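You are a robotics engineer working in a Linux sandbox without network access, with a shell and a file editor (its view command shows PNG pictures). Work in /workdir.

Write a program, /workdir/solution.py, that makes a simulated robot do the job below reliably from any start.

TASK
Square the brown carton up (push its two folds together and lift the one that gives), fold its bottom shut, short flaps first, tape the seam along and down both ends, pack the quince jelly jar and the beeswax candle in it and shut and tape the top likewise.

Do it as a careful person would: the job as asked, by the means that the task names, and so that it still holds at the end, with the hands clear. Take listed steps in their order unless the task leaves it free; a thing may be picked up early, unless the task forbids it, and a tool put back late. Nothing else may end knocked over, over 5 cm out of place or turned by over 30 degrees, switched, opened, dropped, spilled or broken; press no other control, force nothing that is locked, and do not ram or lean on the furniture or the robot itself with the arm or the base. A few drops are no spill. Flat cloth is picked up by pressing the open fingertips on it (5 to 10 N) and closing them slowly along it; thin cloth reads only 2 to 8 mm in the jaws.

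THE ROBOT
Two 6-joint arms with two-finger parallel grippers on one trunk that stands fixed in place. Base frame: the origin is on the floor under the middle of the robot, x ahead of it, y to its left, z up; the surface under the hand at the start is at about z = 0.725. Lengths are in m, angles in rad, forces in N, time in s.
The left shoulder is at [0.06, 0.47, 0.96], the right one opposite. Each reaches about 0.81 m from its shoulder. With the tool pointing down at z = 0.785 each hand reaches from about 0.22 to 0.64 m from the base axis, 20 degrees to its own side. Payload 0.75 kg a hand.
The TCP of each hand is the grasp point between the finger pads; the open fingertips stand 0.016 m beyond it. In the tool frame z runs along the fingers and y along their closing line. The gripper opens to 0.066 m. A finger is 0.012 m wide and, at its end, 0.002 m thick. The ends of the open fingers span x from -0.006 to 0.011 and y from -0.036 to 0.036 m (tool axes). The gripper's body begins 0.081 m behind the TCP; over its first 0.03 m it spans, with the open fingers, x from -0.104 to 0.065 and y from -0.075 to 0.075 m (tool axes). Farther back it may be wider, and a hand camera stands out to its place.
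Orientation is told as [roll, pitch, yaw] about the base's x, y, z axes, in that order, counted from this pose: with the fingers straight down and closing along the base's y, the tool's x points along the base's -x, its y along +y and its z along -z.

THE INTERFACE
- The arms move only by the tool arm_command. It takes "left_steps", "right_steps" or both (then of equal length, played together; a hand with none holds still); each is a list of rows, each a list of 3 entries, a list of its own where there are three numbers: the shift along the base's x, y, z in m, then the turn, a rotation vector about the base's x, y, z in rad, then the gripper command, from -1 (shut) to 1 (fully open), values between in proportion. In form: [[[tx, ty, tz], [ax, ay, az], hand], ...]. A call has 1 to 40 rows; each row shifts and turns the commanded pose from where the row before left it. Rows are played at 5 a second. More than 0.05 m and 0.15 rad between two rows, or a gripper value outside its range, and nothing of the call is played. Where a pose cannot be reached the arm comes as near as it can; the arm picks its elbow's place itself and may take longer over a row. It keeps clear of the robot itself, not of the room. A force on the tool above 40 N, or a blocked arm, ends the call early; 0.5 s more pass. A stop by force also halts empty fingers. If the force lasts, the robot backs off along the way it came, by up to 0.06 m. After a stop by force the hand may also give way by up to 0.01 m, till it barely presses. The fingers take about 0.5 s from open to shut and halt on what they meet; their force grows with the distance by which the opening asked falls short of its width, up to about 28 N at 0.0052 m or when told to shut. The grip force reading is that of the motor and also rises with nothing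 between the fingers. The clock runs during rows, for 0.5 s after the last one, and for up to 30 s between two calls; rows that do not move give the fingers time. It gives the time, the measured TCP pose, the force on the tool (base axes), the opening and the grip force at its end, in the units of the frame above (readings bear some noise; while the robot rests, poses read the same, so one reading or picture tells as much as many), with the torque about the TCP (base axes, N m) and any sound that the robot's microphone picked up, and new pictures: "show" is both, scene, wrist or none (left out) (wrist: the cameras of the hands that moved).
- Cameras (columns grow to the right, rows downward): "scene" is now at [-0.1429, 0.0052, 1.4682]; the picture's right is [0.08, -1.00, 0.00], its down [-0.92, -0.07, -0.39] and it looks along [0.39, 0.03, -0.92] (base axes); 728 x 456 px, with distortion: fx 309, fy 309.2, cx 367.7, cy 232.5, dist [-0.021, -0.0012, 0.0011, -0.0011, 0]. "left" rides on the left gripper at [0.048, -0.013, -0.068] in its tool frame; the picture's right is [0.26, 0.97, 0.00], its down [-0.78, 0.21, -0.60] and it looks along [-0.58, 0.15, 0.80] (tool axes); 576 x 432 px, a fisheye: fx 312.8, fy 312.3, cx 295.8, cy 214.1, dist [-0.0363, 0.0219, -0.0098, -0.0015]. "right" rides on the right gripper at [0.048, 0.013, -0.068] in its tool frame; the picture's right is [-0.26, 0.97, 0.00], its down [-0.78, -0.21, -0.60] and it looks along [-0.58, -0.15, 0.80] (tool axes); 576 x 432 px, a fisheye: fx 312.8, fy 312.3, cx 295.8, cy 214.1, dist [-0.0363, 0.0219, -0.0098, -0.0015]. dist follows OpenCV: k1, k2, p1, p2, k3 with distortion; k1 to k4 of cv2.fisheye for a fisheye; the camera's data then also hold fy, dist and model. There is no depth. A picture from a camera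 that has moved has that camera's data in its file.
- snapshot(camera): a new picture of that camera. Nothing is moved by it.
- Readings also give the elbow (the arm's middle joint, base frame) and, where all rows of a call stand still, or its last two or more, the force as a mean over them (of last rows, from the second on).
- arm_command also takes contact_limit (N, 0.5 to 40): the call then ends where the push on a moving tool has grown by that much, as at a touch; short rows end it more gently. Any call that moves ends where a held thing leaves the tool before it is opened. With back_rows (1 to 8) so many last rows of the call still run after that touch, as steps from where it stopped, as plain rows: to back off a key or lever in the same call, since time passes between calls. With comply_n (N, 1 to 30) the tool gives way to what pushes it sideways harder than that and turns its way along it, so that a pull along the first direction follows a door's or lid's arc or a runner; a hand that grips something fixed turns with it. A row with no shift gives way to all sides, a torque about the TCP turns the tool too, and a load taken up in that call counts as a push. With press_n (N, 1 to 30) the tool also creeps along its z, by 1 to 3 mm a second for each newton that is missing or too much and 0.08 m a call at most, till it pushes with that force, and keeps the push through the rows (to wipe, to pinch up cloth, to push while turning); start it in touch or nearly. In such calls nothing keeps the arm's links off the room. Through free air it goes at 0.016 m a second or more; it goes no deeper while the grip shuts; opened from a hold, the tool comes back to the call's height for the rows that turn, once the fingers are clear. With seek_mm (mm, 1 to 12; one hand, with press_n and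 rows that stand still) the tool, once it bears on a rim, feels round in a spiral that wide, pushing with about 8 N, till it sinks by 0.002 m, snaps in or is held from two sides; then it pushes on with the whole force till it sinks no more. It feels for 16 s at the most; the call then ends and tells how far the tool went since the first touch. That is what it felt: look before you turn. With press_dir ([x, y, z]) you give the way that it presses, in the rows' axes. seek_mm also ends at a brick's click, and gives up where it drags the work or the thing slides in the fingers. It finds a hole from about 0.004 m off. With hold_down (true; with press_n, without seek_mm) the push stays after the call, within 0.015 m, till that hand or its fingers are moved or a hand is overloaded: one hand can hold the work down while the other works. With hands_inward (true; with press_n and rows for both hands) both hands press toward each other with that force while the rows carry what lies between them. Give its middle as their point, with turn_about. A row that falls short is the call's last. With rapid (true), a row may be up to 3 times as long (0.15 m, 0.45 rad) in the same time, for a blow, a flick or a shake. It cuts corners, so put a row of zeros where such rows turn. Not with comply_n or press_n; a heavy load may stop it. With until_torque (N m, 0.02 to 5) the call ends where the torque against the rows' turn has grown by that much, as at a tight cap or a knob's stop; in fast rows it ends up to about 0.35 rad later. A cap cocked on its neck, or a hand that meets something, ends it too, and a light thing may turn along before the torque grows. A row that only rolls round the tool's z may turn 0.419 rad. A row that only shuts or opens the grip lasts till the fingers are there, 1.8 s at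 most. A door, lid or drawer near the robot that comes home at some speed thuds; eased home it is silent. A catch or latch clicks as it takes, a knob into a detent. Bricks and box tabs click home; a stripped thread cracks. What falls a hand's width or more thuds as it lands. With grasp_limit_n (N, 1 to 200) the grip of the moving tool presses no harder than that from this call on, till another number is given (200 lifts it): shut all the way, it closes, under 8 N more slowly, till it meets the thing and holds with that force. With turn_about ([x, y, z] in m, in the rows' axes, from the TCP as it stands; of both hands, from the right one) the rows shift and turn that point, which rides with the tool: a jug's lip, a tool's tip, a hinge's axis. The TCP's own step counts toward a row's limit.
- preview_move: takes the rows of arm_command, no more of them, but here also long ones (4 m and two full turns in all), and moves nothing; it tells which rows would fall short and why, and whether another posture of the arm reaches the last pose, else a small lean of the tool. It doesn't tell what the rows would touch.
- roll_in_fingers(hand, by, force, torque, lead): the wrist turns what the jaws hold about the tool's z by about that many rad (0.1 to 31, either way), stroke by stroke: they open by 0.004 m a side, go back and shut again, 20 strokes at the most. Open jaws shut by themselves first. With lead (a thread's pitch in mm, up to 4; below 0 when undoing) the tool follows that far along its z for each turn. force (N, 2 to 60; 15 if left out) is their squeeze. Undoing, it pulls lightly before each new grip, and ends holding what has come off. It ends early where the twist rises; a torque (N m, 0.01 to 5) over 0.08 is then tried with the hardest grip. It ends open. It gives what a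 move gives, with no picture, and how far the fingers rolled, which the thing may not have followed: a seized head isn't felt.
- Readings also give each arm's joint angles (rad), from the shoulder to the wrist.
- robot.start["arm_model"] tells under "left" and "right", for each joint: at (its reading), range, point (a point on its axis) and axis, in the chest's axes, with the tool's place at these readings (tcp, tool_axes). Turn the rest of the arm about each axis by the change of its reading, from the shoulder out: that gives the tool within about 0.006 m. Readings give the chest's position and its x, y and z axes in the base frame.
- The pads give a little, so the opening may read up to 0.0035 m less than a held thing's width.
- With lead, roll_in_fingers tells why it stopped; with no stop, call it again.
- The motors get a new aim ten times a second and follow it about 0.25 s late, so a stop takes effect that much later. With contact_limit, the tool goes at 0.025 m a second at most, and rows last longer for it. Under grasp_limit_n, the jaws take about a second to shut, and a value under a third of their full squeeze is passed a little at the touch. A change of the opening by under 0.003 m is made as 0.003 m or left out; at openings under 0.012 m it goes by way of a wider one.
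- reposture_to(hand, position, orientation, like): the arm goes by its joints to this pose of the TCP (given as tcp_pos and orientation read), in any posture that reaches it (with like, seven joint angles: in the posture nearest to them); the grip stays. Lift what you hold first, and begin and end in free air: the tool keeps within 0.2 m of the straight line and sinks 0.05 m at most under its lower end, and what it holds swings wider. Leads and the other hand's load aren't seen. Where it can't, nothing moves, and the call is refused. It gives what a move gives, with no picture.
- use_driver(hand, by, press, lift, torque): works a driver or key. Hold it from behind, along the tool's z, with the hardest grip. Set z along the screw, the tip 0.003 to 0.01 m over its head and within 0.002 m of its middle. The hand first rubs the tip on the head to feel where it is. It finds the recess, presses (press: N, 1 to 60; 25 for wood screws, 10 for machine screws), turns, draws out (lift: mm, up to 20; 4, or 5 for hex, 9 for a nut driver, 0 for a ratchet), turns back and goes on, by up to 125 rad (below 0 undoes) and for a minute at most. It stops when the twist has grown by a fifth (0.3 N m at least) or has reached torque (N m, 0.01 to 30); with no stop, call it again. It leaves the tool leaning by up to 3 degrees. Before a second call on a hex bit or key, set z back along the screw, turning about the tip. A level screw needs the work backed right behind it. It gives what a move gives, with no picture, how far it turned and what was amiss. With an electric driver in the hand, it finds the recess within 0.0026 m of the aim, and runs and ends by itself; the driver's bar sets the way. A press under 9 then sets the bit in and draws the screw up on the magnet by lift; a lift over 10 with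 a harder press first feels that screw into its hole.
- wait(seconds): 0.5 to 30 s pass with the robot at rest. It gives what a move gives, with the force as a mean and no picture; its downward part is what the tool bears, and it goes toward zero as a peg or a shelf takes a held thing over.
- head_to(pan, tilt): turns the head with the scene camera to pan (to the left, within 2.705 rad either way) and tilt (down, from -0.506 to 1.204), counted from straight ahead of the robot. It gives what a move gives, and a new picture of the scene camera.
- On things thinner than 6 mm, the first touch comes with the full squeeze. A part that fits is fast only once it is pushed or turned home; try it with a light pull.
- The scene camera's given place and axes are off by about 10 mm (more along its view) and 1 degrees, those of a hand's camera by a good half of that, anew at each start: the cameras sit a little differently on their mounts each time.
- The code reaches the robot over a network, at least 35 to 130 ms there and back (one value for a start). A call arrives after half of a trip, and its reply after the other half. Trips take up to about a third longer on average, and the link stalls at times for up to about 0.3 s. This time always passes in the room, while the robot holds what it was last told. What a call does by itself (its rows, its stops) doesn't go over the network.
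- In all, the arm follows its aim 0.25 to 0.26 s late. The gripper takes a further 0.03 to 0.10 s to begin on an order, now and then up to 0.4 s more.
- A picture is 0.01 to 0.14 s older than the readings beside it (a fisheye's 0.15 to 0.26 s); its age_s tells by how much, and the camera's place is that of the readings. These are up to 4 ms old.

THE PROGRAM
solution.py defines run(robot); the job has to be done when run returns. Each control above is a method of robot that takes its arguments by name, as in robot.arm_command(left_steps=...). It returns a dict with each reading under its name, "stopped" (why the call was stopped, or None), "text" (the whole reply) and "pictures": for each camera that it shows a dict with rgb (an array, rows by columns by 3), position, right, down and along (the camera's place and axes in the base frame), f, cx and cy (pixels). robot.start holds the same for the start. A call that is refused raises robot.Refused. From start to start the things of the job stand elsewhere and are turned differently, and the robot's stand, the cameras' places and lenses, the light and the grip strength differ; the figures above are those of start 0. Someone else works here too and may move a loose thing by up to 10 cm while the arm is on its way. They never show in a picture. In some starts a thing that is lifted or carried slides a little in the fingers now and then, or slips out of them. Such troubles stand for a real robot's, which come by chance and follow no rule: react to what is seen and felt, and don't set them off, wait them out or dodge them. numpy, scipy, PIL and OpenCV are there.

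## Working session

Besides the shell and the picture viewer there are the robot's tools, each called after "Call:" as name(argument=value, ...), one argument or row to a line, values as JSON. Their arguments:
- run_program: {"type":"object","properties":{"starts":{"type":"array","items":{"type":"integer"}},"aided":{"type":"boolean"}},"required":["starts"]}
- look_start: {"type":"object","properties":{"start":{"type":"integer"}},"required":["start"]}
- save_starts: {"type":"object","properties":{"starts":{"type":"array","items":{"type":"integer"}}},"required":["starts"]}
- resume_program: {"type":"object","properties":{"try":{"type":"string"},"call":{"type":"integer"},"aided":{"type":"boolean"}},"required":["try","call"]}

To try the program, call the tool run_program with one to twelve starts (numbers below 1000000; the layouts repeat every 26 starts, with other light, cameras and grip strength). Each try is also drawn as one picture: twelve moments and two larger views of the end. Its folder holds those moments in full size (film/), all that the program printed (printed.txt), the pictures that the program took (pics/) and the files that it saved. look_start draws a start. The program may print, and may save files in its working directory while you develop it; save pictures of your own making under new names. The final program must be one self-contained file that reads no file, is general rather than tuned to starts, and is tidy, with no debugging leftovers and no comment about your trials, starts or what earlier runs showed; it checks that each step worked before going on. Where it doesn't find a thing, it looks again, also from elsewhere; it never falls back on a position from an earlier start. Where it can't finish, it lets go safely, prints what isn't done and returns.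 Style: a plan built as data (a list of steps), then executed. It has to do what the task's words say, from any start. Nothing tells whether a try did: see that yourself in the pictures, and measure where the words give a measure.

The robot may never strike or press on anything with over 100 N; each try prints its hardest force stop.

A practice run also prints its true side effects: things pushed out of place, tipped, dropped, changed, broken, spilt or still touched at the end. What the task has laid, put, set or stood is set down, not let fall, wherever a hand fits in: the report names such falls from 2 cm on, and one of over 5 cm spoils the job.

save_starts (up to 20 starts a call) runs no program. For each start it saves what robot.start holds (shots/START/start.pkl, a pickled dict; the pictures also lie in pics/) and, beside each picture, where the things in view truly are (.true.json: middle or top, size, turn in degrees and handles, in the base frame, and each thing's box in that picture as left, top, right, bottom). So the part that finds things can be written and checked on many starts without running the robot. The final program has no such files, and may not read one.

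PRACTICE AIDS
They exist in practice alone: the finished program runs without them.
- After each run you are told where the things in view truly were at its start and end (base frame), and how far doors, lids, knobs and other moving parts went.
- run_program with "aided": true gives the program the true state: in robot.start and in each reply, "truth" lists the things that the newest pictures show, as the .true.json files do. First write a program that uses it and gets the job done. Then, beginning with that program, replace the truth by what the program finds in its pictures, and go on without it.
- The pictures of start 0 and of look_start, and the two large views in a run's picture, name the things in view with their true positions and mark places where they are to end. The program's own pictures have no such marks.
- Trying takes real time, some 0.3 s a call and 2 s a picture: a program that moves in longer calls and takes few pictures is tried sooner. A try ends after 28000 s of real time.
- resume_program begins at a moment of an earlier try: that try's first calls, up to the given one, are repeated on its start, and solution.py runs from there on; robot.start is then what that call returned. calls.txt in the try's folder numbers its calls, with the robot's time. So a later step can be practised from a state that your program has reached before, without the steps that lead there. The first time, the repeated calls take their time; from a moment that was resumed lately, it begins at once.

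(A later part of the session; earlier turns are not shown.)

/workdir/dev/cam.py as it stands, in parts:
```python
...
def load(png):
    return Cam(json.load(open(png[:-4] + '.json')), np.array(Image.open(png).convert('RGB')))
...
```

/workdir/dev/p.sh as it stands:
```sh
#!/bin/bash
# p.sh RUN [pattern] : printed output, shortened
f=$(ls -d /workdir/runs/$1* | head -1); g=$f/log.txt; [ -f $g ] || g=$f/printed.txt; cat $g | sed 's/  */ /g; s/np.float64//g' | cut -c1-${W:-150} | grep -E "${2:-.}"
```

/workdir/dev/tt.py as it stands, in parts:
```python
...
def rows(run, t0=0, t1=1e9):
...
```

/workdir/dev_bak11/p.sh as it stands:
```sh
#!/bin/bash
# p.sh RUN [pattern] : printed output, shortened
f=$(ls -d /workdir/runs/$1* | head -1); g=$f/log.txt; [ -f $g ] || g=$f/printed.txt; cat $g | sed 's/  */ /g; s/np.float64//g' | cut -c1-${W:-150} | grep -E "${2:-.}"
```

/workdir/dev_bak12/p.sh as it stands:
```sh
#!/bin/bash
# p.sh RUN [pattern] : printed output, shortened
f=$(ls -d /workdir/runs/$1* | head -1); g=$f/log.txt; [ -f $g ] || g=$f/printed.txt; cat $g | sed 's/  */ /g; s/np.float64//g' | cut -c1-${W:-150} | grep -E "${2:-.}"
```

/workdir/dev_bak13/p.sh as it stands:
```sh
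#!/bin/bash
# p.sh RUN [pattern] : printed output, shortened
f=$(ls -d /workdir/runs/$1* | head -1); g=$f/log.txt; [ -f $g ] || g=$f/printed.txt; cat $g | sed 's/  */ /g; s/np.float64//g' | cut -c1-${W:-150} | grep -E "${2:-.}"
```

```bash
cd /workdir/dev; W=150 ./p.sh 089_start22 | awk '/STEP 27/{f=1} f{print} /STEP 28/{if(f)exit}' | head -80; for r in 089_start17 089_start22 087_start9 087_start2; do echo == $r; W=150 ./p.sh $r | awk '/STEP (11|27) tape_near|tape_near/{f=1} f&&/held q|rolled/{print} /return_gun/{f=0}' | cut -c1-110 | head -24; done
```

```text
==== STEP 27 tape_near_end t 932.5
held l t 944.3 p [ 0.476 -0.046 0.854] e [ 4. -1. 12.] [-0. 0. 1.] F [0.1, 1.4, 20.9] op 0.0
 held q 2.08 change [ -6. -4. -18.] [ 6. 3. -1.] err [15. -5. -5.][ 0. -0. -0.]
press 59 5 -0 F 0.1 -3 op 0.0217 rrrrrrrrrrrrrrrrrrrrsrsrrrrrrrrrrrrrrr
press 55 3 -1 F 3.1 1 op 0.0217 rrrrrrrrrrrrrrrrrrrrsrsrrrrrrrrrrrrrrr
press 55 3 -3 F 3.6 1 op 0.0217 rrrrrrrrrrrrrrrrrrrrsrsrrrrrrrrrrrrrrr
 held q 2.42 change [-1. 5. 4.] [-2. -1. 1.] err [13. -4. -4.][-2. -0. -0.]
rolled 111 6 -14 F 0.0 -4 op 0.0217 rrrrrrrrrrrrrrrrrrrrsrsrrrrrrrrrrrrrrrrr
 held q 2.49 change [-3. -3. 4.] [ 2. -1. -1.] err [11. -4. -3.][-0. -1. 0.]
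press 103 -1 -2 F -1.7 -4 op 0.0217 rrrrrrrrrrrrrrrrrrrrsrsrrrrrrrrrrrrrrrrr
press 101 -2 0 F -2.4 -3 op 0.0219 rrrrrrrrrrrrrrrrrrrrsrsrrrrrrrrrrrrrrrrr
press 99 -2 2 F -2.8 -3 op 0.0219 rrrrrrrrrrrrrrrrrrrrsrsrrrrrrrrrrrrrrrrr
press 96 -3 4 F -2.9 -0 op 0.022 rrrrrrrrrrrrrrrrrrrrsrsrrrrrrrrrrrrrrrrr
 held q 2.45 change [ -3. -10. -0.] [ 0. -0. -3.] err [10. -4. -2.][-1. -1. -0.]
press 96 -5 5 F -4.4 -1 op 0.023 rrrrrrrrrrrrrrrrrrrrsrsrrrrrrrrrrrrrrrrr
press 60 -2 9 F 1.1 -1 op 0.0226 rrrrrrrrrrrrrrrrrrrrsrsrrrrrrrrrrrrrrrrrs
press 59 -3 5 F 2.2 -1 op 0.022 rrrrrrrrrrrrrrrrrrrrsrsrrrrrrrrrrrrrrrrrs
press 57 -4 -3 F 2.6 -1 op 0.0217 rrrrrrrrrrrrrrrrrrrrsrsrrrrrrrrrrrrrrrrrs
press 52 -4 -7 F 3.7 1 op 0.0217 rrrrrrrrrrrrrrrrrrrrsrsrrrrrrrrrrrrrrrrrsr
press 48 -4 -12 F 5.0 2 op 0.0217 rrrrrrrrrrrrrrrrrrrrsrsrrrrrrrrrrrrrrrrrsr
press 42 -3 -16 F 5.7 3 op 0.0219 rrrrrrrrrrrrrrrrrrrrsrsrrrrrrrrrrrrrrrrrsrr
press 39 -4 -22 F 6.6 3 op 0.0222 rrrrrrrrrrrrrrrrrrrrsrsrrrrrrrrrrrrrrrrrsrr
press 35 -5 -26 F 7.5 4 op 0.0228 rrrrrrrrrrrrrrrrrrrrsrsrrrrrrrrrrrrrrrrrsrr
rolled 35 -5 -26 F 7.5 4 op 0.0228 rrrrrrrrrrrrrrrrrrrrsrsrrrrrrrrrrrrrrrrrsrr
 held q 2.44 change [ 3. 13. 4.] [ 1. -1. 3.] err [ 9. -3. -4.][-0. -0. -1.]
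press 59 4 5 F 1.9 -0 op 0.0217 rrrrrrrrrrrrrrrrrrrrsrsrrrrrrrrrrrrrrrrrsrr
press 57 3 5 F 3.7 1 op 0.0217 rrrrrrrrrrrrrrrrrrrrsrsrrrrrrrrrrrrrrrrrsrrr
 held q 2.30 change [-3. -2. -2.] [ 0. -0. -0.] err [ 8. -5. -3.][ 0. -0. -1.]
rolled 113 7 -9 F -0.3 -4 op 0.0217 rrrrrrrrrrrrrrrrrrrrsrsrrrrrrrrrrrrrrrrrsrrrr
 held q 2.52 change [-0. 4. 5.] [-0. -1. 2.] err [ 7. 0. -1.][-0. -1. 1.]
press 100 1 -3 F -2.9 -5 op 0.0222 rrrrrrrrrrrrrrrrrrrrsrsrrrrrrrrrrrrrrrrrsrrrr
press 95 1 -3 F -2.9 -4 op 0.0226 rrrrrrrrrrrrrrrrrrrrsrsrrrrrrrrrrrrrrrrrsrrrr
press 94 1 -4 F -3.9 -5 op 0.0226 rrrrrrrrrrrrrrrrrrrrsrsrrrrrrrrrrrrrrrrrsrrrr
press 94 1 -4 F -4.5 -5 op 0.0226 rrrrrrrrrrrrrrrrrrrrsrsrrrrrrrrrrrrrrrrrsrrrr
 held q 2.56 change [ -5. -22. -3.] [ 2. 0. -6.] err [ 6. 1. -3.][ 0. -0. 1.]
press 98 -1 8 F -0.2 -3 op 0.023 rrrrrrrrrrrrrrrrrrrrsrsrrrrrrrrrrrrrrrrrsrrrrr
press 77 -1 5 F 0.7 -4 op 0.0224 rrrrrrrrrrrrrrrrrrrrsrsrrrrrrrrrrrrrrrrrsrrrrr
press 72 -0 1 F 2.2 -1 op 0.0222 rrrrrrrrrrrrrrrrrrrrsrsrrrrrrrrrrrrrrrrrsrrrrr
press 69 -1 -3 F 2.6 -0 op 0.022 rrrrrrrrrrrrrrrrrrrrsrsrrrrrrrrrrrrrrrrrsrrrrr
press 67 -2 -8 F 2.9 1 op 0.0219 rrrrrrrrrrrrrrrrrrrrsrsrrrrrrrrrrrrrrrrrsrrrrr
press 62 -2 -14 F 3.7 0 op 0.0217 rrrrrrrrrrrrrrrrrrrrsrsrrrrrrrrrrrrrrrrrsrrrrrr
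press 58 -3 -18 F 4.8 2 op 0.0219 rrrrrrrrrrrrrrrrrrrrsrsrrrrrrrrrrrrrrrrrsrrrrrr
press 54 -3 -22 F 5.7 2 op 0.0219 rrrrrrrrrrrrrrrrrrrrsrsrrrrrrrrrrrrrrrrrsrrrrrr
press 49 -4 -28 F 6.6 3 op 0.0224 rrrrrrrrrrrrrrrrrrrrsrsrrrrrrrrrrrrrrrrrsrrrrrrr
press 45 -5 -32 F 8.0 5 op 0.0226 rrrrrrrrrrrrrrrrrrrrsrsrrrrrrrrrrrrrrrrrsrrrrrrr
rolled 45 -5 -32 F 8.0 5 op 0.0226 rrrrrrrrrrrrrrrrrrrrsrsrrrrrrrrrrrrrrrrrsrrrrrrr
sounds rrrrrrrrrrrrrrrrrrrrsrsrrrrrrrrrrrrrrrrrsrrrrrrrrs
==== STEP 28 return_gun t 1045.0
== 089_start17
 held q 2.44 change [ 3. -6. 7.] [-0. -1. -2.] err [-5. 1. -0.][ 1. 1. -1.]
 held q 2.48 change [2. 3. 0.] [ 1. -0. 1.] err [-4. 3. 0.][ 1. 0. -0.]
rolled 103 1 16 F 4.8 0 op 0.0216 rrrrrrrrrrrrrrrrrrr
 held q 2.75 change [-1. -1. -0.] [-1. -1. -0.] err [-4. 1. 1.][ 1. -0. -0.]
 held q 2.56 change [ -1. -22. 3.] [ 3. -1. -6.] err [-1. 2. 0.][ 1. -0. 0.]
rolled 116 0 -49 F -5.3 -2 op 0.0228 rrrrrrrrrrrrrrrrrrrrrrr
 held q 2.12 change [ 6. -6. 6.] [-4. 1. -2.] err [-13. 2. 2.][ 1. 1. -1.]
 held q 2.50 change [3. 9. 1.] [ 1. -0. 2.] err [-11. 3. 1.][ 0. 1. -1.]
rolled 101 2 19 F 6.6 1 op 0.0218 rrrrrrrrrrrrrrrrrrrrrrrsrsrrrrrrrrrrrrrrrrrrr
 held q 2.53 change [ 0. -5. -3.] [-1. 0. -1.] err [-10. 4. 1.][ 0. 1. -0.]
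 held q 2.47 change [ -1. -23. 2.] [ 1. -1. -6.] err [-8. 4. 3.][0. 0. 0.]
rolled 117 -0 -48 F -4.6 -3 op 0.023 rrrrrrrrrrrrrrrrrrrrrrrsrsrrrrrrrrrrrrrrrrrrrrrsr
== 089_start22
 held q 2.20 change [ -4. -2. -16.] [ 4. 3. -1.] err [12. -3. -7.][ 1. 0. -0.]
 held q 2.47 change [-1. 5. -0.] [0. 0. 1.] err [11. -5. -8.][-0. 1. -1.]
rolled 99 6 -11 F 8.0 2 op 0.023 rrrrrrrrrrrrrrrrr
 held q 2.63 change [-3. -3. 5.] [ 1. -0. -1.] err [ 7. -2. -3.][ 0. -1. 0.]
 held q 2.62 change [ -5. -17. 0.] [ 3. -1. -5.] err [ 6. 3. -2.][ 1. -1. 1.]
rolled 109 -2 -48 F -4.7 -2 op 0.0232 rrrrrrrrrrrrrrrrrrrr
 held q 2.08 change [ -6. -4. -18.] [ 6. 3. -1.] err [15. -5. -5.][ 0. -0. -0.]
 held q 2.42 change [-1. 5. 4.] [-2. -1. 1.] err [13. -4. -4.][-2. -0. -0.]
rolled 111 6 -14 F 0.0 -4 op 0.0217 rrrrrrrrrrrrrrrrrrrrsrsrrrrrrrrrrrrrrrrr
 held q 2.49 change [-3. -3. 4.] [ 2. -1. -1.] err [11. -4. -3.][-0. -1. 0.]
 held q 2.45 change [ -3. -10. -0.] [ 0. -0. -3.] err [10. -4. -2.][-1. -1. -0.]
rolled 35 -5 -26 F 7.5 4 op 0.0228 rrrrrrrrrrrrrrrrrrrrsrsrrrrrrrrrrrrrrrrrsrr
 held q 2.44 change [ 3. 13. 4.] [ 1. -1. 3.] err [ 9. -3. -4.][-0. -0. -1.]
 held q 2.30 change [-3. -2. -2.] [ 0. -0. -0.] err [ 8. -5. -3.][ 0. -0. -1.]
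rolled 113 7 -9 F -0.3 -4 op 0.0217 rrrrrrrrrrrrrrrrrrrrsrsrrrrrrrrrrrrrrrrrsrrrr
 held q 2.52 change [-0. 4. 5.] [-0. -1. 2.] err [ 7. 0. -1.][-0. -1. 1.]
 held q 2.56 change [ -5. -22. -3.] [ 2. 0. -6.] err [ 6. 1. -3.][ 0. -0. 1.]
rolled 45 -5 -32 F 8.0 5 op 0.0226 rrrrrrrrrrrrrrrrrrrrsrsrrrrrrrrrrrrrrrrrsrrrrrrr
 held q 2.17 change [ -4. -5. -16.] [ 2. 2. -2.] err [18. -5. -6.][-0. -1. -1.]
 held q 2.40 change [-1. 4. 5.] [-1. -1. 1.] err [15. -4. -2.][-1. -2. -0.]
rolled 99 6 -9 F 0.3 -2 op 0.0219 rrrrrrrrrrrrrrrrrrrrsrsrrrrrrrrrrrrrrrrrsrrrrrrrrsrsrrrrrrrrrrrrrrrrr
 held q 2.56 change [-5. -2. 6.] [ 3. -2. -0.] err [12. -2. -3.][ 0. -2. 1.]
 held q 2.37 change [ -3. -13. -0.] [-0. 0. -4.] err [11. -3. -2.][-1. -1. 0.]
rolled 11 -3 -28 F 6.5 3 op 0.0226 rrrrrrrrrrrrrrrrrrrrsrsrrrrrrrrrrrrrrrrrsrrrrrrrrsrsrrrrrrrrrrrrrrrrrsr
== 087_start9
 held q 2.39 change [-5. -8. -4.] [-1. 2. -1.] err [ 3. -7. -11.]
 held q 2.46 change [-2. 1. 0.] [ 1. -0. 0.] err [ 0. -10. -10.]
rolled 101 5 -3 F -3 3 op 0.0227 rrrrrrrrrrrrrrrr
 held q 2.73 change [-2. 1. -0.] [1. 0. 1.] err [-3. -5. -7.]
 held q 2.82 change [ -3. -24. 3.] [ 2. -2. -7.] err [ -2. -5. -10.]
rolled 99 -0 -41 F 6 -3 op 0.0227 rrrrrrrrrrrrrrrrrrrr
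 held q 2.37 change [-9. -6. -2.] [ 1. 1. -0.] err [ 0. -8. -7.]
 held q 2.48 change [-3. -0. 2.] [-1. -0. 0.] err [-3. -8. -4.]
rolled 100 3 10 F -2 0 op 0.0216 rrrrrrrrrrrrrrrrrrrrsrrrrrrrrrrrrrrr
 held q 2.73 change [-0. 2. 0.] [ 1. -0. 1.] err [-4. -6. -5.]
 held q 2.72 change [ -4. -24. 7.] [ 4. -3. -7.] err [ -3. -4. -10.]
rolled 96 0 -43 F 5 -2 op 0.0232 rrrrrrrrrrrrrrrrrrrrsrrrrrrrrrrrrrrrrrrr
== 087_start2
 held q 2.55 change [ -7. -22. 9.] [ 1. -1. -4.] err [-2. -6. 0.]
 held q 2.60 change [-2. 1. 2.] [ 0. -1. 1.] err [-4. -7. 1.]
rolled 102 2 11 F -3 -1 op 0.0216 rrrrrrrrrrrrrrrrrr
 held q 2.86 change [-1. 2. -2.] [-0. -0. 0.] err [-6. -7. 1.]
 held q 2.98 change [ -2. -20. 6.] [ 2. -2. -6.] err [-6. -4. -1.]
rolled 44 1 -16 F 0 4 op 0.0218 rrrrrrrrrrrrrrrrrrr
 held q 2.82 change [ 2. 18. -9.] [1. 2. 5.] err [-4. -5. -3.]
 held q 2.78 change [ 2. -1. -0.] [ 1. 0. -0.] err [-2. -5. -5.]
rolled 12 -3 -5 F 0 6 op 0.0221 rrrrrrrrrrrrrrrrrrrrr
 held q 1.95 change [ -7. -25. 12.] [-1. -1. -5.] err [-7. -7. 0.]
 held q 1.94 change [ 2. -5. 5.] [-2. -0. -2.] err [ -4. -12. 2.]
rolled 99 2 6 F -2 1 op 0.0216 rrrrrrrrrrrrrrrrrrrrrrsrrsrrrrrrrrrrrrrrsrrrr
 held q 2.54 change [-2. 9. -3.] [ 3. -1. 4.] err [-7. -3. 1.]
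 held q 2.40 change [ -2. -23. 6.] [ 4. -2. -6.] err [-7. -7. -5.]
rolled 101 -1 -43 F 6 -2 op 0.0224 rrrrrrrrrrrrrrrrrrrrrrsrrsrrrrrrrrrrrrrrsrrrrrrrr
 held q 2.55 change [-10. -29. 17.] [ 3. -3. -5.] err [-6. -6. 4.]
 held q 2.57 change [-1. 1. 2.] [ 0. -0. 1.] err [-7. -4. 3.]
rolled 102 1 14 F -3 0 op 0.0216 rrrrrrrrrrrrrrrrrrrrrrsrrsrrrrrrrrrrrrrrsrrrrrrrrsrrrrrrrrrrrrrrrrsrrrr
 held q 2.75 change [ 2. 3. -5.] [-0. 1. 1.] err [-5. -4. 1.]
 held q 2.74 change [ -5. -27. 11.] [ 7. -4. -7.] err [-4. -4. -9.]
rolled 109 0 -44 F 6 -2 op 0.0227 rrrrrrrrrrrrrrrrrrrrrrsrrsrrrrrrrrrrrrrrsrrrrrrrrsrrrrrrrrrrrrrrrrsrrrrr
 held q 2.86 change [-3. 3. 17.] [ 7. -7. 2.] err [ -3. -5. -13.]
 held q 2.69 change [ 3. 0. -3.] [ 1. 0. -0.] err [ -0. -8. -15.]
rolled 21 -3 -13 F 1 3 op 0.021 rrrrrrrrrrrrrrrrrrrrrrsrrsrrrrrrrrrrrrrrsrrrrrrrrsrrrrrrrrrrrrrrrrsrrrrrrsrr
```

```bash
cd /workdir/dev; ls ../runs | tail -30 | tr '\n' ' '; df -h /workdir | tail -1; cat > t42.py <<'EOF'
"""true roller at each held-gun snapshot"""
import sys
from tt import *
for run in sys.argv[1:]:
    L = pickle.load(open(glob.glob('/workdir/runs/' + run + '*')[0] + '/log.pkl', 'rb'))
    ts = {round(r['clock'], 1) for n, kw, r in L if n == 'snapshot' and 'clock' in r}
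    last = None; ts = set()
    for n, kw, r in L:
        if 'right_tcp_pos' in r: last = r['clock']
        if n == 'snapshot': ts.add(last)
    print(run, ' | '.join('%.0f a%.0f z%.0f l%.0f' % (w['t'], w['along'], w['z'], w['lean']) for w in rows(run) if w['t'] in ts and abs(w['along']) < 122 and w['z'] < 19 and abs(w['side']) < 40))
EOF
python3 t42.py 089_start17 089_start22 087_start9 087_start2 088
```

```text
075_start4 075_start9 076_start15 076_start2 076_start4 076_start9 077_start2 077_start4 077_start9 078_start15 078_start7 079_start15 080_start15 081_start7 082_start1 082_start15 082_start2 082_start5 083_start5 084_start5 085_start5 086_start1 087_start2 087_start21 087_start4 087_start9 088_start4 089_start17 089_start21 089_start22 /dev/vda        252G  2.3G   79G   3% /
089_start17 308 a-115 z-52 l-4 | 326 a-97 z13 l13 | 356 a-52 z14 l15 | 395 a49 z13 l56 | 413 a117 z-21 l48 | 813 a-113 z-51 l-7 | 832 a-97 z13 l13 | 863 a-48 z14 l14 | 898 a45 z14 l54 | 902 a41 z13 l59 | 923 a117 z-34 l47
089_start22 338 a-115 z-49 l-2 | 358 a-90 z13 l13 | 388 a-45 z14 l15 | 428 a57 z13 l57 | 450 a118 z-16 l48 | 858 a-116 z-54 l-3 | 878 a-87 z14 l12 | 908 a-46 z13 l15 | 952 a62 z12 l55 | 973 a110 z7 l52 | 994 a65 z13 l54 | 1012 a118 z-16 l47 | 1175 a-115 z-53 l-3 | 1196 a-86 z14 l13 | 1226 a-39 z14 l14 | 1266 a68 z12 l56 | 1285 a110 z8 l50 | 1314 a63 z17 l56 | 1338 a68 z13 l54 | 1355 a117 z-10 l46
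087_start9 268 a-116 z-49 l-1 | 288 a-90 z14 l13 | 320 a-47 z14 l15 | 357 a56 z13 l56 | 378 a118 z-24 l47 | 779 a-114 z-49 l-1 | 798 a-85 z14 l13 | 829 a-46 z14 l16 | 872 a60 z13 l55 | 889 a119 z-25 l47
087_start2 274 a-115 z-45 l-2 | 291 a-88 z14 l13 | 321 a-44 z14 l16 | 355 a73 z16 l52 | 358 a55 z14 l56 | 375 a118 z-18 l48 | 401 a83 z13 l56 | 537 a-117 z-44 l-1 | 556 a-116 z-53 l-5 | 576 a-87 z14 l13 | 606 a-41 z14 l15 | 639 a71 z13 l53 | 644 a50 z13 l57 | 662 a117 z-20 l48 | 1089 a-115 z-48 l-2 | 1107 a-88 z14 l13 | 1136 a-37 z14 l14 | 1170 a76 z13 l51 | 1175 a55 z12 l55 | 1192 a118 z-27 l47 | 1212 a47 z17 l59
088 343 a-115 z-39 l-7 | 362 a-88 z14 l12 | 391 a-46 z14 l14 | 430 a58 z12 l55 | 450 a117 z-20 l49
```

```bash
cd /workdir/dev; cat t41.py tc.py; W=170 ./p.sh 089_start21 | awk '/STEP 5/{f=1} f{print} /STEP 8/{if(f)exit}' | head -60; cat eye1.py | head -60
```

```text
"""fold_long: read fingertips against the true flap"""
import sys, pickle, glob, os
exec(''.join(open(f).read() for f in ('head.py','kin.py','model.py')))
src = open('dbg2.py').read(); exec(src[:src.index('def _report')])
for d in sorted(glob.glob('/workdir/runs/0[89]*')):
    if not os.path.exists(d + '/log.txt') or d[-14:].strip('/runs') < sys.argv[1]: continue
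    st = [l.split() for l in open(d + '/log.txt') if l.startswith('==== STEP')]
    spans = [(float(a[-1]), float(b[-1])) for a, b in zip(st, st[1:]) if a[3] == 'fold_long']
    if not spans: continue
    L = pickle.load(open(d + '/log.pkl', 'rb'))
    for t0, t1 in spans:
        out = {h: [] for h in HANDS}; fin = {}
        for n, kw, r in L:
            if not r.get('truth') or 'right_tcp_pos' not in r or not t0 <= r['clock'] <= t1: continue
            T = {t['name'].replace('brown carton ', ''): t for t in r['truth']}; c = true_carton(T)
            if not c: continue
            e = 'top' if c.stance == 'upright' else 'bottom'; n_ = np.cross(Z, c.u)
            for k in ('front', 'back'):
                f = T.get(f'{k} {e} flap')
                if not f: continue
                h = 'left' if (np.array(f['centre']) - c.top) @ n_ > 0 else 'right'; fin[h] = f['now']
                R = Rot.from_euler('xyz', r[h + '_orientation']).as_matrix() @ DOWNWARD; v = r[h + '_tcp_pos'] + .016 * R[:, 2] - c.top
                x, z = WIDE / 2 + SIDE[h] * v @ n_, v[2]; a = rad(f['now'])
                if f['now'] > 5 and np.hypot(x, z) < .095 and (not out[h] or f['now'] > out[h][-1][0] + 12): out[h].append((f['now'], (x * np.sin(a) + z * np.cos(a)) * 1e3, (z * np.sin(a) - x * np.cos(a)) * 1e3))
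        for h in HANDS: print(os.path.basename(d)[:3], os.path.basename(d)[9:], h[0], 'end %.0f:' % fin.get(h, -1), ' '.join('%.0f(r%.0f n%.0f)' % o for o in out[h]))
"""python3 tc.py RUN t0 t1 : true carton and read fingertips in its frame"""
import sys, pickle, glob
exec(''.join(open(f).read() for f in ('head.py','kin.py','model.py')))
src = open('dbg2.py').read(); exec(src[:src.index('def _report')])
L = pickle.load(open(glob.glob('/workdir/runs/' + sys.argv[1] + '*')[0] + '/log.pkl', 'rb'))
for n, kw, r in L:
    if not r.get('truth') or 'right_tcp_pos' not in r or not float(sys.argv[2]) <= r['clock'] <= float(sys.argv[3]): continue
    T = {t['name'].replace('brown carton ', ''): t for t in r['truth']}; c = true_carton(T)
    e = 'top' if c and c.stance == 'upright' else 'bottom'
    fl = ' '.join('%3.0f' % T[f'{k} {e} flap']['now'] if f'{k} {e} flap' in T else '  ?' for k in ('left', 'right', 'front', 'back'))
    if not c: print(r['clock'], 'tilted', T.get('brown carton', {}).get('tilt'), fl); continue
    o = '%5.1f box %3.0f %3.0f %3.0f %3.0f t%d [%s]' % (r['clock'], c.x * 1e3, c.y * 1e3, np.degrees(c.yaw), np.degrees(c.angle), T['brown carton']['tilt'], fl)
    A = np.array([c.u, np.cross(c.t, c.u), c.t])
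    for h in HANDS:
        R = Rot.from_euler('xyz', r[h + '_orientation']).as_matrix() @ DOWNWARD
        o += ' %s %4.0f%4.0f%4.0f F%3.0f%3.0f%3.0f' % (h[0].upper(), *A @ (r[h + '_tcp_pos'] + .016 * R[:, 2] - c.top) * 1e3, *A @ r[h + '_ft_force'])
    print(o, r.get('heard') or '', (r.get('stopped') or '')[:30])
==== STEP 5 fold_long t 207.3
 TRUE wall 87 b[119 119 1 -0] t[0 0 1 1] ton [0.351, -0.115, 0.841] y-38.0 t90
 stayed? 3 mm q 1.85
crease right 12 0.047 5.0
crease right 25 0.044 6
crease right 40 0.042 6
crease right 56 0.042 6
crease right 73 0.044 6
one l t 223.2 p [0.453 0.006 0.911] e [ 9. 9. -7.] [1. 1. 1.] F [5.5, -0.4, -1.5] op 0.0
one r t 223.2 p [ 0.376 -0.082 0.913] e [-1. 0. 4.] [-0. -0. -0.] F [-4.6, -3.9, 22.1] op 0.0
crease left -12 0.047 5.0
crease left -9 0.049 7.5
crease left -6 0.049 10.0
crease left 6 0.051 12.5
crease left 30 0.056 15.0
crease left 59 0.086 14.0
crease left 60 0.084 13.0
two l t 237.7 p [ 0.391 -0.056 0.943] e [-18. -12. 36.] [-2. 1. -1.] F [-12.9, 13.4, 31.6] op 0.0
two r t 237.7 p [ 0.38 -0.081 0.912] e [3. 1. 3.] [ 0. -1. -1.] F [0.9, -0.2, 19.1] op 0.0
 seen carton inverted [ 0.397 -0.063] yaw -37 angle 89 [103. 53. 53.] q 2.08 err [-3. -2. 1. 2.]
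 TRUE wall 87 b[104 103 54 34] t[? ? -0 ?] ton [0.356, -0.111, 0.841] y-38.0 t90
==== STEP 6 align t 254.2
==== STEP 7 hold_shut t 255.3
 TRUE wall 87 b[104 ? 54 34] t[0 ? -0 1] ton [0.356, -0.111, 0.841] y-38.0 t90
 stayed? 2 mm q 1.73
hold l t 272.3 p [ 0.34 -0.021 0.91 ] e [-3. 2. 0.] [1. 1. 0.] F [1.2, -2.9, 12.5] op 0.0367
 TRUE wall 87 b[104 103 91 33] t[0 ? -1 2] ton [0.353, -0.096, 0.842] y-44.0 t90
 stayed? 24 mm q 1.24
Setback (hold the bottom shut): the carton seems to give way under the hand
 at t 272.3 hold_shut:1345 verify:1080 demand:308 demand:95
 TRUE wall 87 b[104 103 91 33] t[0 ? -1 2] ton [0.353, -0.096, 0.842] y-44.0 t90
 seen carton inverted [ 0.403 -0.046] yaw -46 angle 88 [103. 53. 53.] q 2.03 err [-1. -1. 1. 1.]
 TRUE wall 87 b[104 103 54 33] t[? ? -1 ?] ton [0.354, -0.088, 0.841] y-47.0 t90
==== STEP 6 align t 289.5
 TRUE wall 87 b[104 103 54 33] t[0 ? -1 2] ton [0.354, -0.088, 0.841] y-47.0 t90
 stayed? 1 mm q 1.74
 STOP stopped in row 5 (left hand): the force on the tool changed by as much as was asked; the commanded pose now li
clamped 21 13 l t 302.8 p [0.338 0.021 0.901] e [ 2. -2. -2.] [-0. -0. 0.] F [-1.0, -1.9, -0.2] op 0.066
clamped 21 13 r t 302.8 p [ 0.463 -0.105 0.907] e [-8. 11. 4.] [ 1. -0. 2.] F [3.6, -2.5, 9.3] op 0.0651
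 STOP stopped in row 2 (left hand): the force on the tool changed by as much as was asked; the commanded pose now li
clamped 5 2 l t 305.6 p [0.344 0.012 0.903] e [-3. 1. 0.] [ 0. 0. -0.] F [-9.1, 9.7, 0.1] op 0.066
clamped 5 2 r t 305.6 p [ 0.457 -0.096 0.908] e [-3. 8. 5.] [ 1. -0. 1.] F [8.8, -3.0, 6.3] op 0.066
carried 3 l t 308.7 p [0.341 0.005 0.933] e [-2. 1. -2.] [ 0. 1. -0.] F [-7.1, 8.6, -2.2] op 0.066
carried 3 r t 308.7 p [ 0.458 -0.098 0.933] e [-2. 7. -2.] [-0. 0. 1.] F [2.1, -7.9, 0.4] op 0.066
carried 3 l t 310.1 p [ 0.336 -0.004 0.933] e [-2. 1. -2.] [ 1. 0. -0.] F [-8.7, 9.7, -2.1] op 0.066
carried 3 r t 310.1 p [ 0.459 -0.101 0.932] e [ 1. 4. -3.] [-0. 0. 1.] F [2.1, -7.5, 0.4] op 0.066
carried 3 l t 311.6 p [ 0.33 -0.013 0.933] e [-2. 2. -2.] [ 1. 0. -0.] F [-7.0, 8.0, -1.9] op 0.066
carried 3 r t 311.6 p [ 0.459 -0.103 0.931] e [ 1. 3. -4.] [-0. 0. 1.] F [2.8, -7.3, -0.2] op 0.066
set l t 313.5 p [ 0.326 -0.014 0.901] e [-5. -1. 0.] [ 0. 0. -0.] F [-9.6, 5.8, 1.6] op 0.066
set r t 313.5 p [ 0.458 -0.1 0.905] e [-1. 6. 4.] [1. 0. 1.] F [7.4, -3.4, 14.0] op 0.066
 seen carton inverted [ 0.401 -0.077] yaw -35 angle 89 [103. 53. 53.] q 2.12 err [-3. -2. 1. 0.]
 TRUE wall 89 b[103 103 54 31] t[? ? 1 ?] ton [0.364, -0.128, 0.841] y-36.0 t90
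==== STEP 7 hold_shut t 324.8
 TRUE wall 89 b[103 103 54 31] t[0 ? 1 1] ton [0.364, -0.128, 0.841] y-36.0 t90
 stayed? 4 mm q 1.53
hold l t 340.7 p [ 0.342 -0.038 0.91 ] e [-4. 1. 0.] [1. 0. 1.] F [2.2, -4.8, 12.2] op 0.0364
 TRUE wall 87 b[103 103 91 33] t[0 ? -1 3] ton [0.364, -0.112, 0.842] y-39.0 t90
 stayed? 20 mm q 1.26
==== STEP 8 take_gun t 342.3


BOARD = np.array([-.241, .168, .591, .851])


def blurred(image, sigma):
    return cv2.GaussianBlur(image, (0, 0), sigma)


def pixels(image, uv):
    """The image's values at rows of places between its pixels; nought outside it."""
    uv = uv.astype(np.float32)
    return cv2.remap(image, uv[..., 0], uv[..., 1], cv2.INTER_LINEAR)


class View:
    """A picture with its camera. mount: how far the camera is shifted and turned, in its own axes."""

    def __init__(self, picture, mount):
        self.fisheye, self.dist = picture.get('model') == 'fisheye', np.array(picture['dist'], float)
        scale = 1 / 3 if self.fisheye else 1
        self.rgb = cv2.resize(np.asarray(picture['rgb'], np.float32), None, fx=scale, fy=scale, interpolation=cv2.INTER_AREA)
        axes = Rot.from_matrix(np.column_stack([picture[k] for k in ('right', 'down', 'along')])).as_matrix()
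        self.place, self.axes = picture['position'] + axes @ mount[:3], axes @ rot(mount[3:])
        self.focal = scale * np.array([picture['f'], picture['fy']])
        self.centre = scale * (np.array([picture['cx'], picture['cy']]) + .5) - .5

    def project(self, points):
        q = (points - self.place) @ self.axes
        if self.fisheye:
            aside = np.hypot(q[..., :1], q[..., 1:2]) + 1e-9
            angle = np.minimum(np.arctan2(aside, q[..., 2:]), 1.4)
            return q[..., :2] / aside * angle * np.polyval([*self.dist[::-1], 1], angle ** 2) * self.focal + self.centre
        k1, k2, p1, p2, k3 = self.dist
        x, y = q[..., 0] / q[..., 2], q[..., 1] / q[..., 2]
        r2 = np.minimum(x * x + y * y, 4)
        grow = 1 + r2 * (k1 + r2 * (k2 + r2 * k3)) + 2 * (p1 * y + p2 * x)
        return np.stack([x * grow + p2 * r2, y * grow + p1 * r2], -1) * self.focal + self.centre

    def inside(self, uv, margin=2):
        return ((uv > margin) & (uv < np.array(self.rgb.shape[1::-1]) - 1 - margin)).all(-1)

    def across(self, points, tangents):
        """Where points of edges lie in the picture, and the way across the edges there."""
        uv = self.project(points)
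        along = self.project(points + .001 * tangents) - uv
        return uv, along[..., ::-1] * [1, -1] / (np.linalg.norm(along, axis=-1, keepdims=True) + 1e-9)


def board_outline():
    back, front, side, top = BOARD
    corners = np.array([[front, side, top], [front, -side, top], [back, -side, top], [back, side, top]])
    sides = list(zip(corners, np.roll(corners, -1, 0)))
    return np.vstack([np.linspace(a, b, 74)[2:-2] for a, b in sides]), np.repeat([unit(b - a) for a, b in sides], 70, 0)


def board_edges(view, reach):
    """Points of the outline of the robot's black board, where they are seen, and the way across the edge there."""
    points, tangents = board_outline()
    uv, out = view.across(points, tangents)
```

```bash
cd /workdir/dev; python3 t41.py 082 | cut -c1-190; python3 tc.py 089_start21 215 246 | cut -c1-150
```

```text
082 1 l end 52: 10(r52 n-0) 24(r47 n0) 51(r47 n0) 71(r47 n1) 91(r47 n1)
082 1 r end 54: 11(r50 n1) 26(r49 n2) 42(r49 n3) 59(r48 n4) 76(r47 n5) 91(r46 n5)
082 15 l end 52: 9(r49 n7) 30(r48 n10) 46(r45 n12) 64(r42 n12) 81(r40 n13)
082 15 r end 53: 16(r47 n4) 29(r47 n4) 44(r48 n1) 59(r48 n-1) 91(r50 n-3)
082 15 l end 52: 11(r52 n7) 26(r51 n8) 39(r49 n10) 52(r47 n11) 71(r44 n12) 91(r41 n12)
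082 15 r end 53: 15(r46 n6) 28(r46 n5) 45(r45 n4) 61(r45 n1) 91(r47 n-3)
082 5 l end -2: 8(r19 n-0)
082 5 r end 54: 10(r50 n1) 22(r47 n3) 40(r46 n4) 57(r45 n5) 75(r44 n7) 91(r43 n7)
082 5 l end 49: 8(r45 n1) 22(r33 n-3) 36(r35 n-6) 84(r39 n-12)
082 5 r end 54: 54(r11 n50) 76(r61 n7) 91(r61 n7)
086 1 l end 51: 12(r51 n1) 27(r50 n1) 50(r50 n1) 69(r50 n1) 91(r49 n1)
086 1 r end 53: 13(r49 n3) 28(r46 n3) 45(r46 n4) 63(r45 n4) 91(r44 n4)
087 2 l end 51: 6(r15 n1) 32(r47 n-6) 46(r49 n-8) 90(r54 n-8)
087 2 r end 54: 13(r48 n4) 25(r44 n2) 40(r41 n1) 56(r42 n-2) 91(r45 n-5)
087 2 l end 51: 5(r20 n-1) 18(r52 n-4) 40(r51 n-7) 55(r53 n-8) 91(r55 n-8)
087 2 r end 53: 14(r48 n5) 38(r44 n1) 52(r45 n-1) 67(r46 n-3) 91(r46 n-5)
087 21 l end 45: 8(r50 n15) 33(r44 n21) 50(r38 n24) 79(r48 n24)
087 21 r end 54: 18(r48 n8) 41(r44 n10) 55(r42 n10) 69(r44 n9) 84(r46 n9)
087 4 l end 50: 11(r49 n-2) 31(r47 n-6) 45(r49 n-8) 88(r53 n-9)
087 4 r end 54: 12(r51 n4) 37(r47 n4) 51(r46 n4) 65(r46 n3) 91(r45 n3)
087 9 l end 51: 6(r15 n-2) 21(r54 n-4) 45(r58 n-7) 58(r60 n-7) 91(r62 n-6)
087 9 r end 53: 13(r47 n5) 27(r45 n5) 44(r44 n5) 62(r43 n5) 91(r42 n4)
087 9 l end 51: 6(r14 n-3) 21(r59 n-5) 40(r61 n-7) 58(r61 n-7) 91(r60 n-6)
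087 9 r end 53: 12(r48 n5) 37(r44 n5) 53(r42 n5) 70(r42 n5) 91(r41 n4)
089 17 l end 52: 10(r51 n7) 32(r46 n7) 56(r43 n8) 73(r41 n7) 91(r40 n6)
089 17 r end 54: 14(r49 n2) 27(r48 n1) 41(r48 n1) 57(r48 n-0) 73(r49 n-1) 91(r49 n-1)
089 17 l end 52: 10(r50 n6) 26(r49 n5) 46(r48 n6) 72(r46 n6) 91(r44 n5)
089 17 r end 53: 14(r49 n3) 28(r47 n2) 42(r47 n1) 57(r47 n-0) 91(r49 n-2)
089 21 l end 34: 8(r44 n14) 28(r48 n19) 53(r52 n24)
089 21 r end 54: 17(r47 n7) 32(r43 n9) 50(r41 n10) 67(r41 n10) 85(r44 n10)
089 22 l end 52: 12(r51 n11) 25(r52 n12) 45(r51 n14) 65(r50 n14) 81(r48 n13)
089 22 r end 54: 20(r45 n7) 35(r42 n6) 54(r41 n6) 73(r44 n6) 91(r45 n5)
089 22 l end 52: 12(r54 n10) 28(r50 n12) 51(r46 n13) 70(r41 n13) 91(r41 n12)
089 22 r end 54: 6(r46 n8) 20(r44 n8) 36(r43 n8) 54(r41 n7) 75(r42 n7) 91(r49 n6)
215.4 box 392 -68 -38  87 t90 [114 114   5  -0] L    2  76   6 F  4  2 -0 R   -7 -67  49 F -0 -5  1  
216.7 box 394 -67 -38  87 t91 [114 113  17  -0] L    1  76   7 F -3  6 -0 R   -7 -57  47 F  0-11  4  
217.7 box 395 -67 -38  87 t90 [106 106  32  -0] L    1  76   7 F -2  8  0 R   -7 -49  41 F -1-10  3  
218.7 box 395 -67 -38  87 t90 [103 103  50  -0] L    1  76   7 F -3  7  0 R   -6 -40  34 F -1-10  4  
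219.9 box 395 -67 -38  87 t90 [103 103  67  -0] L    1  76   8 F -0  6  1 R   -6 -30  25 F -0 -8  6  
221.2 box 395 -67 -38  87 t90 [103 103  85  -0] L    1  76   8 F -0  4 -2 R   -5 -22  14 F -0 -5  5  
223.2 box 398 -62 -38  87 t90 [103 103  91  -0] L    3  76   8 F  5  3 -2 R   -4 -20   8 F -1 -6 22  
225.0 box 398 -62 -38  87 t90 [103 103  91  -0] L    1  78  36 F  6  0 -2 R   -4 -20   8 F -0 -3 22  
225.8 box 398 -62 -38  87 t90 [103 103  91  -0] L    3  79  46 F  7  0 -1 R   -4 -20   8 F -0 -4 22  
227.0 box 398 -62 -38  87 t90 [103 103  91   2] L    5  76  46 F  5  3 -0 R   -4 -20   8 F  0 -7 23  
228.3 box 398 -62 -38  87 t90 [103 103  91   8] L    6  72  45 F  4  9  1 R   -3 -20   8 F -0-10 28  
229.4 box 398 -62 -38  87 t90 [103 103  91  11] L    6  70  47 F  1 10 -0 R   -3 -20   8 F -1-11 26  
230.4 box 398 -63 -38  87 t90 [103 103  91  15] L    5  69  48 F -2 11  0 R   -4 -19   8 F  1-13 24  
231.4 box 397 -63 -38  87 t90 [103 103  91  28] L    4  59  51 F  0 12  0 R   -3 -18   8 F  0-13 22  
232.4 box 397 -64 -38  87 t90 [103 103  91  53] L   -1  37  50 F -3  8  3 R   -4 -17   8 F -1-13 22  
233.8 box 399 -62 -38  87 t90 [110 103  91  53] L  -15 -14  47 F-11  3 20 R   -3 -18   7 F -0 -6 19  
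235.5 box 399 -61 -38  87 t90 [117 103  91  57] L  -11 -14  43 F-15  3 29 R   -2 -19   7 F  1 -3 20  
237.7 box 399 -60 -38  87 t90 [120 103  91  62] L   -8 -14  40 F-18  3 32 R   -2 -20   7 F  1  0 19  
241.3 box 399 -60 -38  87 t90 [121 103  91  62] L   -8 -14  40 F-16  2 31 R   -2 -20   7 F  1 -2 21  
244.3 box 400 -61 -38  87 t90 [104 103  54  34] L   -1  48 124 F -0  1 -2 R   -7 -78  90 F  0  4 -0  
245.2 box 400 -61 -38  87 t90 [104 103  54  34] L   -2  48 124 F -0  0 -2 R   -7 -78  90 F  0  3 -0  
```

```bash
cd /workdir/dev; for r in 082_start1 082_start15 082_start5 087_start2 087_start21 087_start4 087_start9 089_start17 089_start21 089_start22; do echo $r $(cat ../runs/$r/log.txt | sed 's/np.float64//g' | grep -m1 "^{'left'" | sed -E 's/([0-9]\.[0-9]{4})[0-9]*/\1/g') $(grep -m1 '^hold l' ../runs/$r/log.txt | cut -c1-45) $(grep  '^down l' ../runs/$r/log.txt | sed 's/.* e \(\[[^]]*\]\).*/\1/' | tr -s ' '); done; cat kin.py
```

```text
082_start1 {'left': (0.7246), 'right': (0.7312)} hold l t 230.3 p [ 0.333 -0.02 0.91 ] e [-4 [0. 0. 0.]
082_start15 {'left': (0.7317), 'right': (0.7312)} hold l t 232.7 p [ 0.336 -0.015 0.914] e [-3 [0. 0. 0.] [0. 0. 0.] [0. 0. 0.] [0. 0. 0.]
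082_start5 {'left': (0.7215), 'right': (0.7323)} hold l t 289.0 p [ 0.325 -0.031 0.908] e [-3 [0. 0. 0.]
087_start2 {'left': (0.7217), 'right': (0.7305)} hold l t 225.2 p [0.343 0.002 0.91 ] e [-1. [0. 0. 0.] [0. 0. 0.] [0. 0. 0.] [0. 0. 0.]
087_start21 {'left': (0.7357), 'right': (0.7367)} hold l t 270.3 p [0.369 0.009 0.912] e [-6. [0. 0. 0.]
087_start4 {'left': (0.7213), 'right': (0.7328)} hold l t 294.0 p [ 0.333 -0.009 0.909] e [-0 [0. 0. 0.]
087_start9 {'left': (0.7220), 'right': (0.7338)} hold l t 222.2 p [ 0.344 -0.007 0.912] e [-1 [0. 0. 0.] [0. 0. 0.] [0. 0. 0.] [0. 0. 0.]
089_start17 {'left': (0.7269), 'right': (0.7301)} hold l t 262.0 p [ 0.342 -0.018 0.911] e [-2 [0. 0. 0.] [0. 0. 0.] [0. 0. 0.] [0. 0. 0.]
089_start21 {'left': (0.7354), 'right': (0.7367)} hold l t 272.3 p [ 0.34 -0.021 0.91 ] e [-3 [0. 0. 0.]
089_start22 {'left': (0.7314), 'right': (0.7351)} hold l t 291.5 p [ 0.343 -0.018 0.909] e [-2 [0. 0. 0.] [0. 0. 0.] [0. 0. 0.] [0. 0. 0.]
X, Y, Z = np.eye(3)
DOWNWARD = np.diag([-1., 1., -1.])
rad = np.radians


def rot(v):
    return Rot.from_rotvec(v).as_matrix()


def rvec(R):
    return Rot.from_matrix(R).as_rotvec()


def Ry(angle):
    c, s = np.cos(angle), np.sin(angle)
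    return np.array([[c, 0, s], [0, 1, 0], [-s, 0, c]])


def Rz(angle):
    c, s = np.cos(angle), np.sin(angle)
    return np.array([[c, -s, 0], [s, c, 0], [0, 0, 1]])


def unit(v):
    return np.asarray(v, float) / np.linalg.norm(v)


def clipped(v, limit):
    return v * min(1., limit / max(np.linalg.norm(v), 1e-9))


def frame(z, y):
    z = unit(z)
    y = unit(y - z * (y @ z))
    return np.column_stack([np.cross(y, z), y, z])


HANDS, SIDE = ('left', 'right'), {'left': -1, 'right': 1}
SHOULDER = {h: np.array([.06, -SIDE[h] * .47, .96]) for h in HANDS}
UPPER_ARM, FOREARM, HAND = np.array([.06, 0, .3]), .3, .2
RANGE = np.array([[-3.054, 3.054], [-1.815, 1.2217], [.035, 3.1067], [-3.054, 3.054], [-1.8326, 2.199], [-3.054, 3.054]])
STIFFNESS = np.array([70., 250, 250, 80, 120, 15])
DRAG, FRICTION = np.array([[.001, .012, .008, .003, .004, .005], [.5, .7, .9, .15, .7, .04]])
MOST_LAG = .105  # of the first joint behind its aim; with more, the arm counts as blocked


def links(hand, q):
    """The tool's place and axes, and the Jacobian."""
    side, shoulder = SIDE[hand], SHOULDER[hand]
    A = Rz(side * q[0])
    B = A @ Ry(q[1])
    C = B @ Ry(q[2])
    D = C @ Rz(side * q[3])
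    R = D @ Ry(q[4]) @ Rz(side * q[5])
    elbow = shoulder + B @ UPPER_ARM
    wrist = elbow + FOREARM * C[:, 2]
    p = wrist + HAND * R[:, 2]
    axes = np.array([side * Z, A[:, 1], A[:, 1], side * C[:, 2], D[:, 1], side * R[:, 2]])
    return p, R, np.c_[np.cross(axes, p - np.array([shoulder, shoulder, elbow, elbow, wrist, wrist])), axes].T


def postures(hand, p, R):
    """The joint angles that reach a pose with the elbow up, for either bend of the wrist."""
    side, wrist, upper = SIDE[hand], p - HAND * R[:, 2] - SHOULDER[hand], np.linalg.norm(UPPER_ARM)
    cosine = (wrist @ wrist - upper ** 2 - FOREARM ** 2) / (2 * upper * FOREARM)
    if abs(cosine) > 1:
        return []
    bearing, bend, crook = np.arctan2(wrist[1], wrist[0]), np.arccos(cosine), np.arctan2(UPPER_ARM[0], UPPER_ARM[2])
    lean = np.arctan2(np.hypot(*wrist[:2]), wrist[2]) - np.arctan2(FOREARM * np.sin(bend), upper + FOREARM * cosine)
    M = (Rz(bearing) @ Ry(lean + bend)).T @ R
    return [np.array([side * bearing, lean - crook, bend + crook, side * np.arctan2(s * M[1, 2], s * M[0, 2]),
                      s * np.arccos(np.clip(M[2, 2], -1, 1)), side * np.arctan2(s * M[2, 1], -s * M[2, 0])]) for s in (1, -1)]
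```

Call:
resume_program(
  try="089_start21",
  call=105,
  aided=true,
)

```text
start 21: the program ran to its end; ended at 257 s after 47 calls; force stops 0; side effects: none; picture: runs/090_start21/film.png
truly, at the start (base frame, m): brown carton middle [0.367, 0.03, 0.727], turned -122.0 degrees; quince jelly jar middle [0.422, 0.282, 0.763], turned -94.0 degrees; brown carton inside top [0.33, 0.053, 0.793], turned -122.0 degrees; beeswax candle middle [0.332, 0.288, 0.76], turned -4.0 degrees; gift tray middle [0.377, 0.285, 0.732], turned -94.0 degrees; brown carton back wall middle [0.298, -0.08, 0.735], turned to 178.0 degrees (shut 90.0, open 0.0); brown carton back top flap middle [0.369, -0.125, 0.735], turned to 0.0 degrees (shut 90.0, open 0.0); brown carton left wall middle [0.386, 0.059, 0.733], turned to 2.0 degrees (shut 90.0, open 0.0); brown carton front top flap middle [0.438, -0.015, 0.727], turned to 0.0 degrees (shut 90.0, open 0.0); brown carton left top flap middle [0.454, 0.017, 0.733], turned to 0.0 degrees (shut 90.0, open 0.0); brown carton back bottom flap middle [0.227, -0.035, 0.735], turned to 0.0 degrees (shut 90.0, open 0.0); brown carton front bottom flap middle [0.297, 0.074, 0.727], turned to 0.0 degrees (shut 90.0, open 0.0); brown carton left bottom flap middle [0.319, 0.102, 0.733], turned to 0.0 degrees (shut 90.0, open 0.0); green tape gun middle [0.353, -0.284, 0.754], turned -17.0 degrees; carton leaflet middle [0.745, -0.01, 0.858], turned -101.0 degrees
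truly, at the end (base frame, m): brown carton middle [0.352, -0.115, 0.841], turned -38.0 degrees; quince jelly jar middle [0.417, 0.29, 0.763], turned -94.0 degrees; brown carton inside top [0.393, -0.063, 0.886], turned -38.0 degrees; beeswax candle middle [0.332, 0.288, 0.76], turned -4.0 degrees; green tape gun middle [0.351, -0.285, 0.754], turned -17.0 degrees; gift tray middle [0.377, 0.285, 0.732], turned -94.0 degrees; brown carton front bottom flap middle [0.368, -0.094, 0.912], turned to 53.5 degrees (shut 90.0, open 0.0); brown carton right bottom flap middle [0.452, -0.107, 0.879], turned to 106.1 degrees (shut 90.0, open 0.0); brown carton right wall middle [0.476, -0.127, 0.841], turned to 86.9 degrees (shut 90.0, open 0.0); brown carton front top flap middle [0.352, -0.115, 0.758], turned to -0.4 degrees (shut 90.0, open 0.0); brown carton right top flap middle [0.476, -0.127, 0.762], turned to -0.0 degrees (shut 90.0, open 0.0); brown carton back bottom flap middle [0.423, -0.035, 0.912], turned to 52.4 degrees (shut 90.0, open 0.0); brown carton left bottom flap middle [0.34, -0.023, 0.879], turned to 106.2 degrees (shut 90.0, open 0.0); brown carton back wall middle [0.439, -0.014, 0.841], turned to 93.1 degrees (shut 90.0, open 0.0); brown carton left wall middle [0.316, -0.002, 0.841], turned to 86.9 degrees (shut 90.0, open 0.0)
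truly, parts that move: brown carton back wall turns from 90 (shut) to 0 (open) degrees: 178 at the start, 52.6 to 178 on the way, 93.1 at the end; brown carton back top flap turns from 90 (shut) to 0 (open) degrees: 0 at the start, -0.2 to 6.4 on the way, 1.9 at the end; brown carton left wall turns from 90 (shut) to 0 (open) degrees: 2 at the start, 2 to 127.4 on the way, 86.9 at the end; brown carton front top flap turns from 90 (shut) to 0 (open) degrees: 0 at the start, -4.2 to 4.5 on the way, -0.4 at the end; brown carton left top flap turns from 90 (shut) to 0 (open) degrees: 0 at the start, 0 to 0 on the way, 0 at the end; brown carton back bottom flap turns from 90 (shut) to 0 (open) degrees: 0 at the start, -0.1 to 90.9 on the way, 52.4 at the end; brown carton front bottom flap turns from 90 (shut) to 0 (open) degrees: 0 at the start, 0 to 91 on the way, 53.5 at the end; brown carton left bottom flap turns from 90 (shut) to 0 (open) degrees: 0 at the start, 0 to 172 on the way, 106.2 at the end
```

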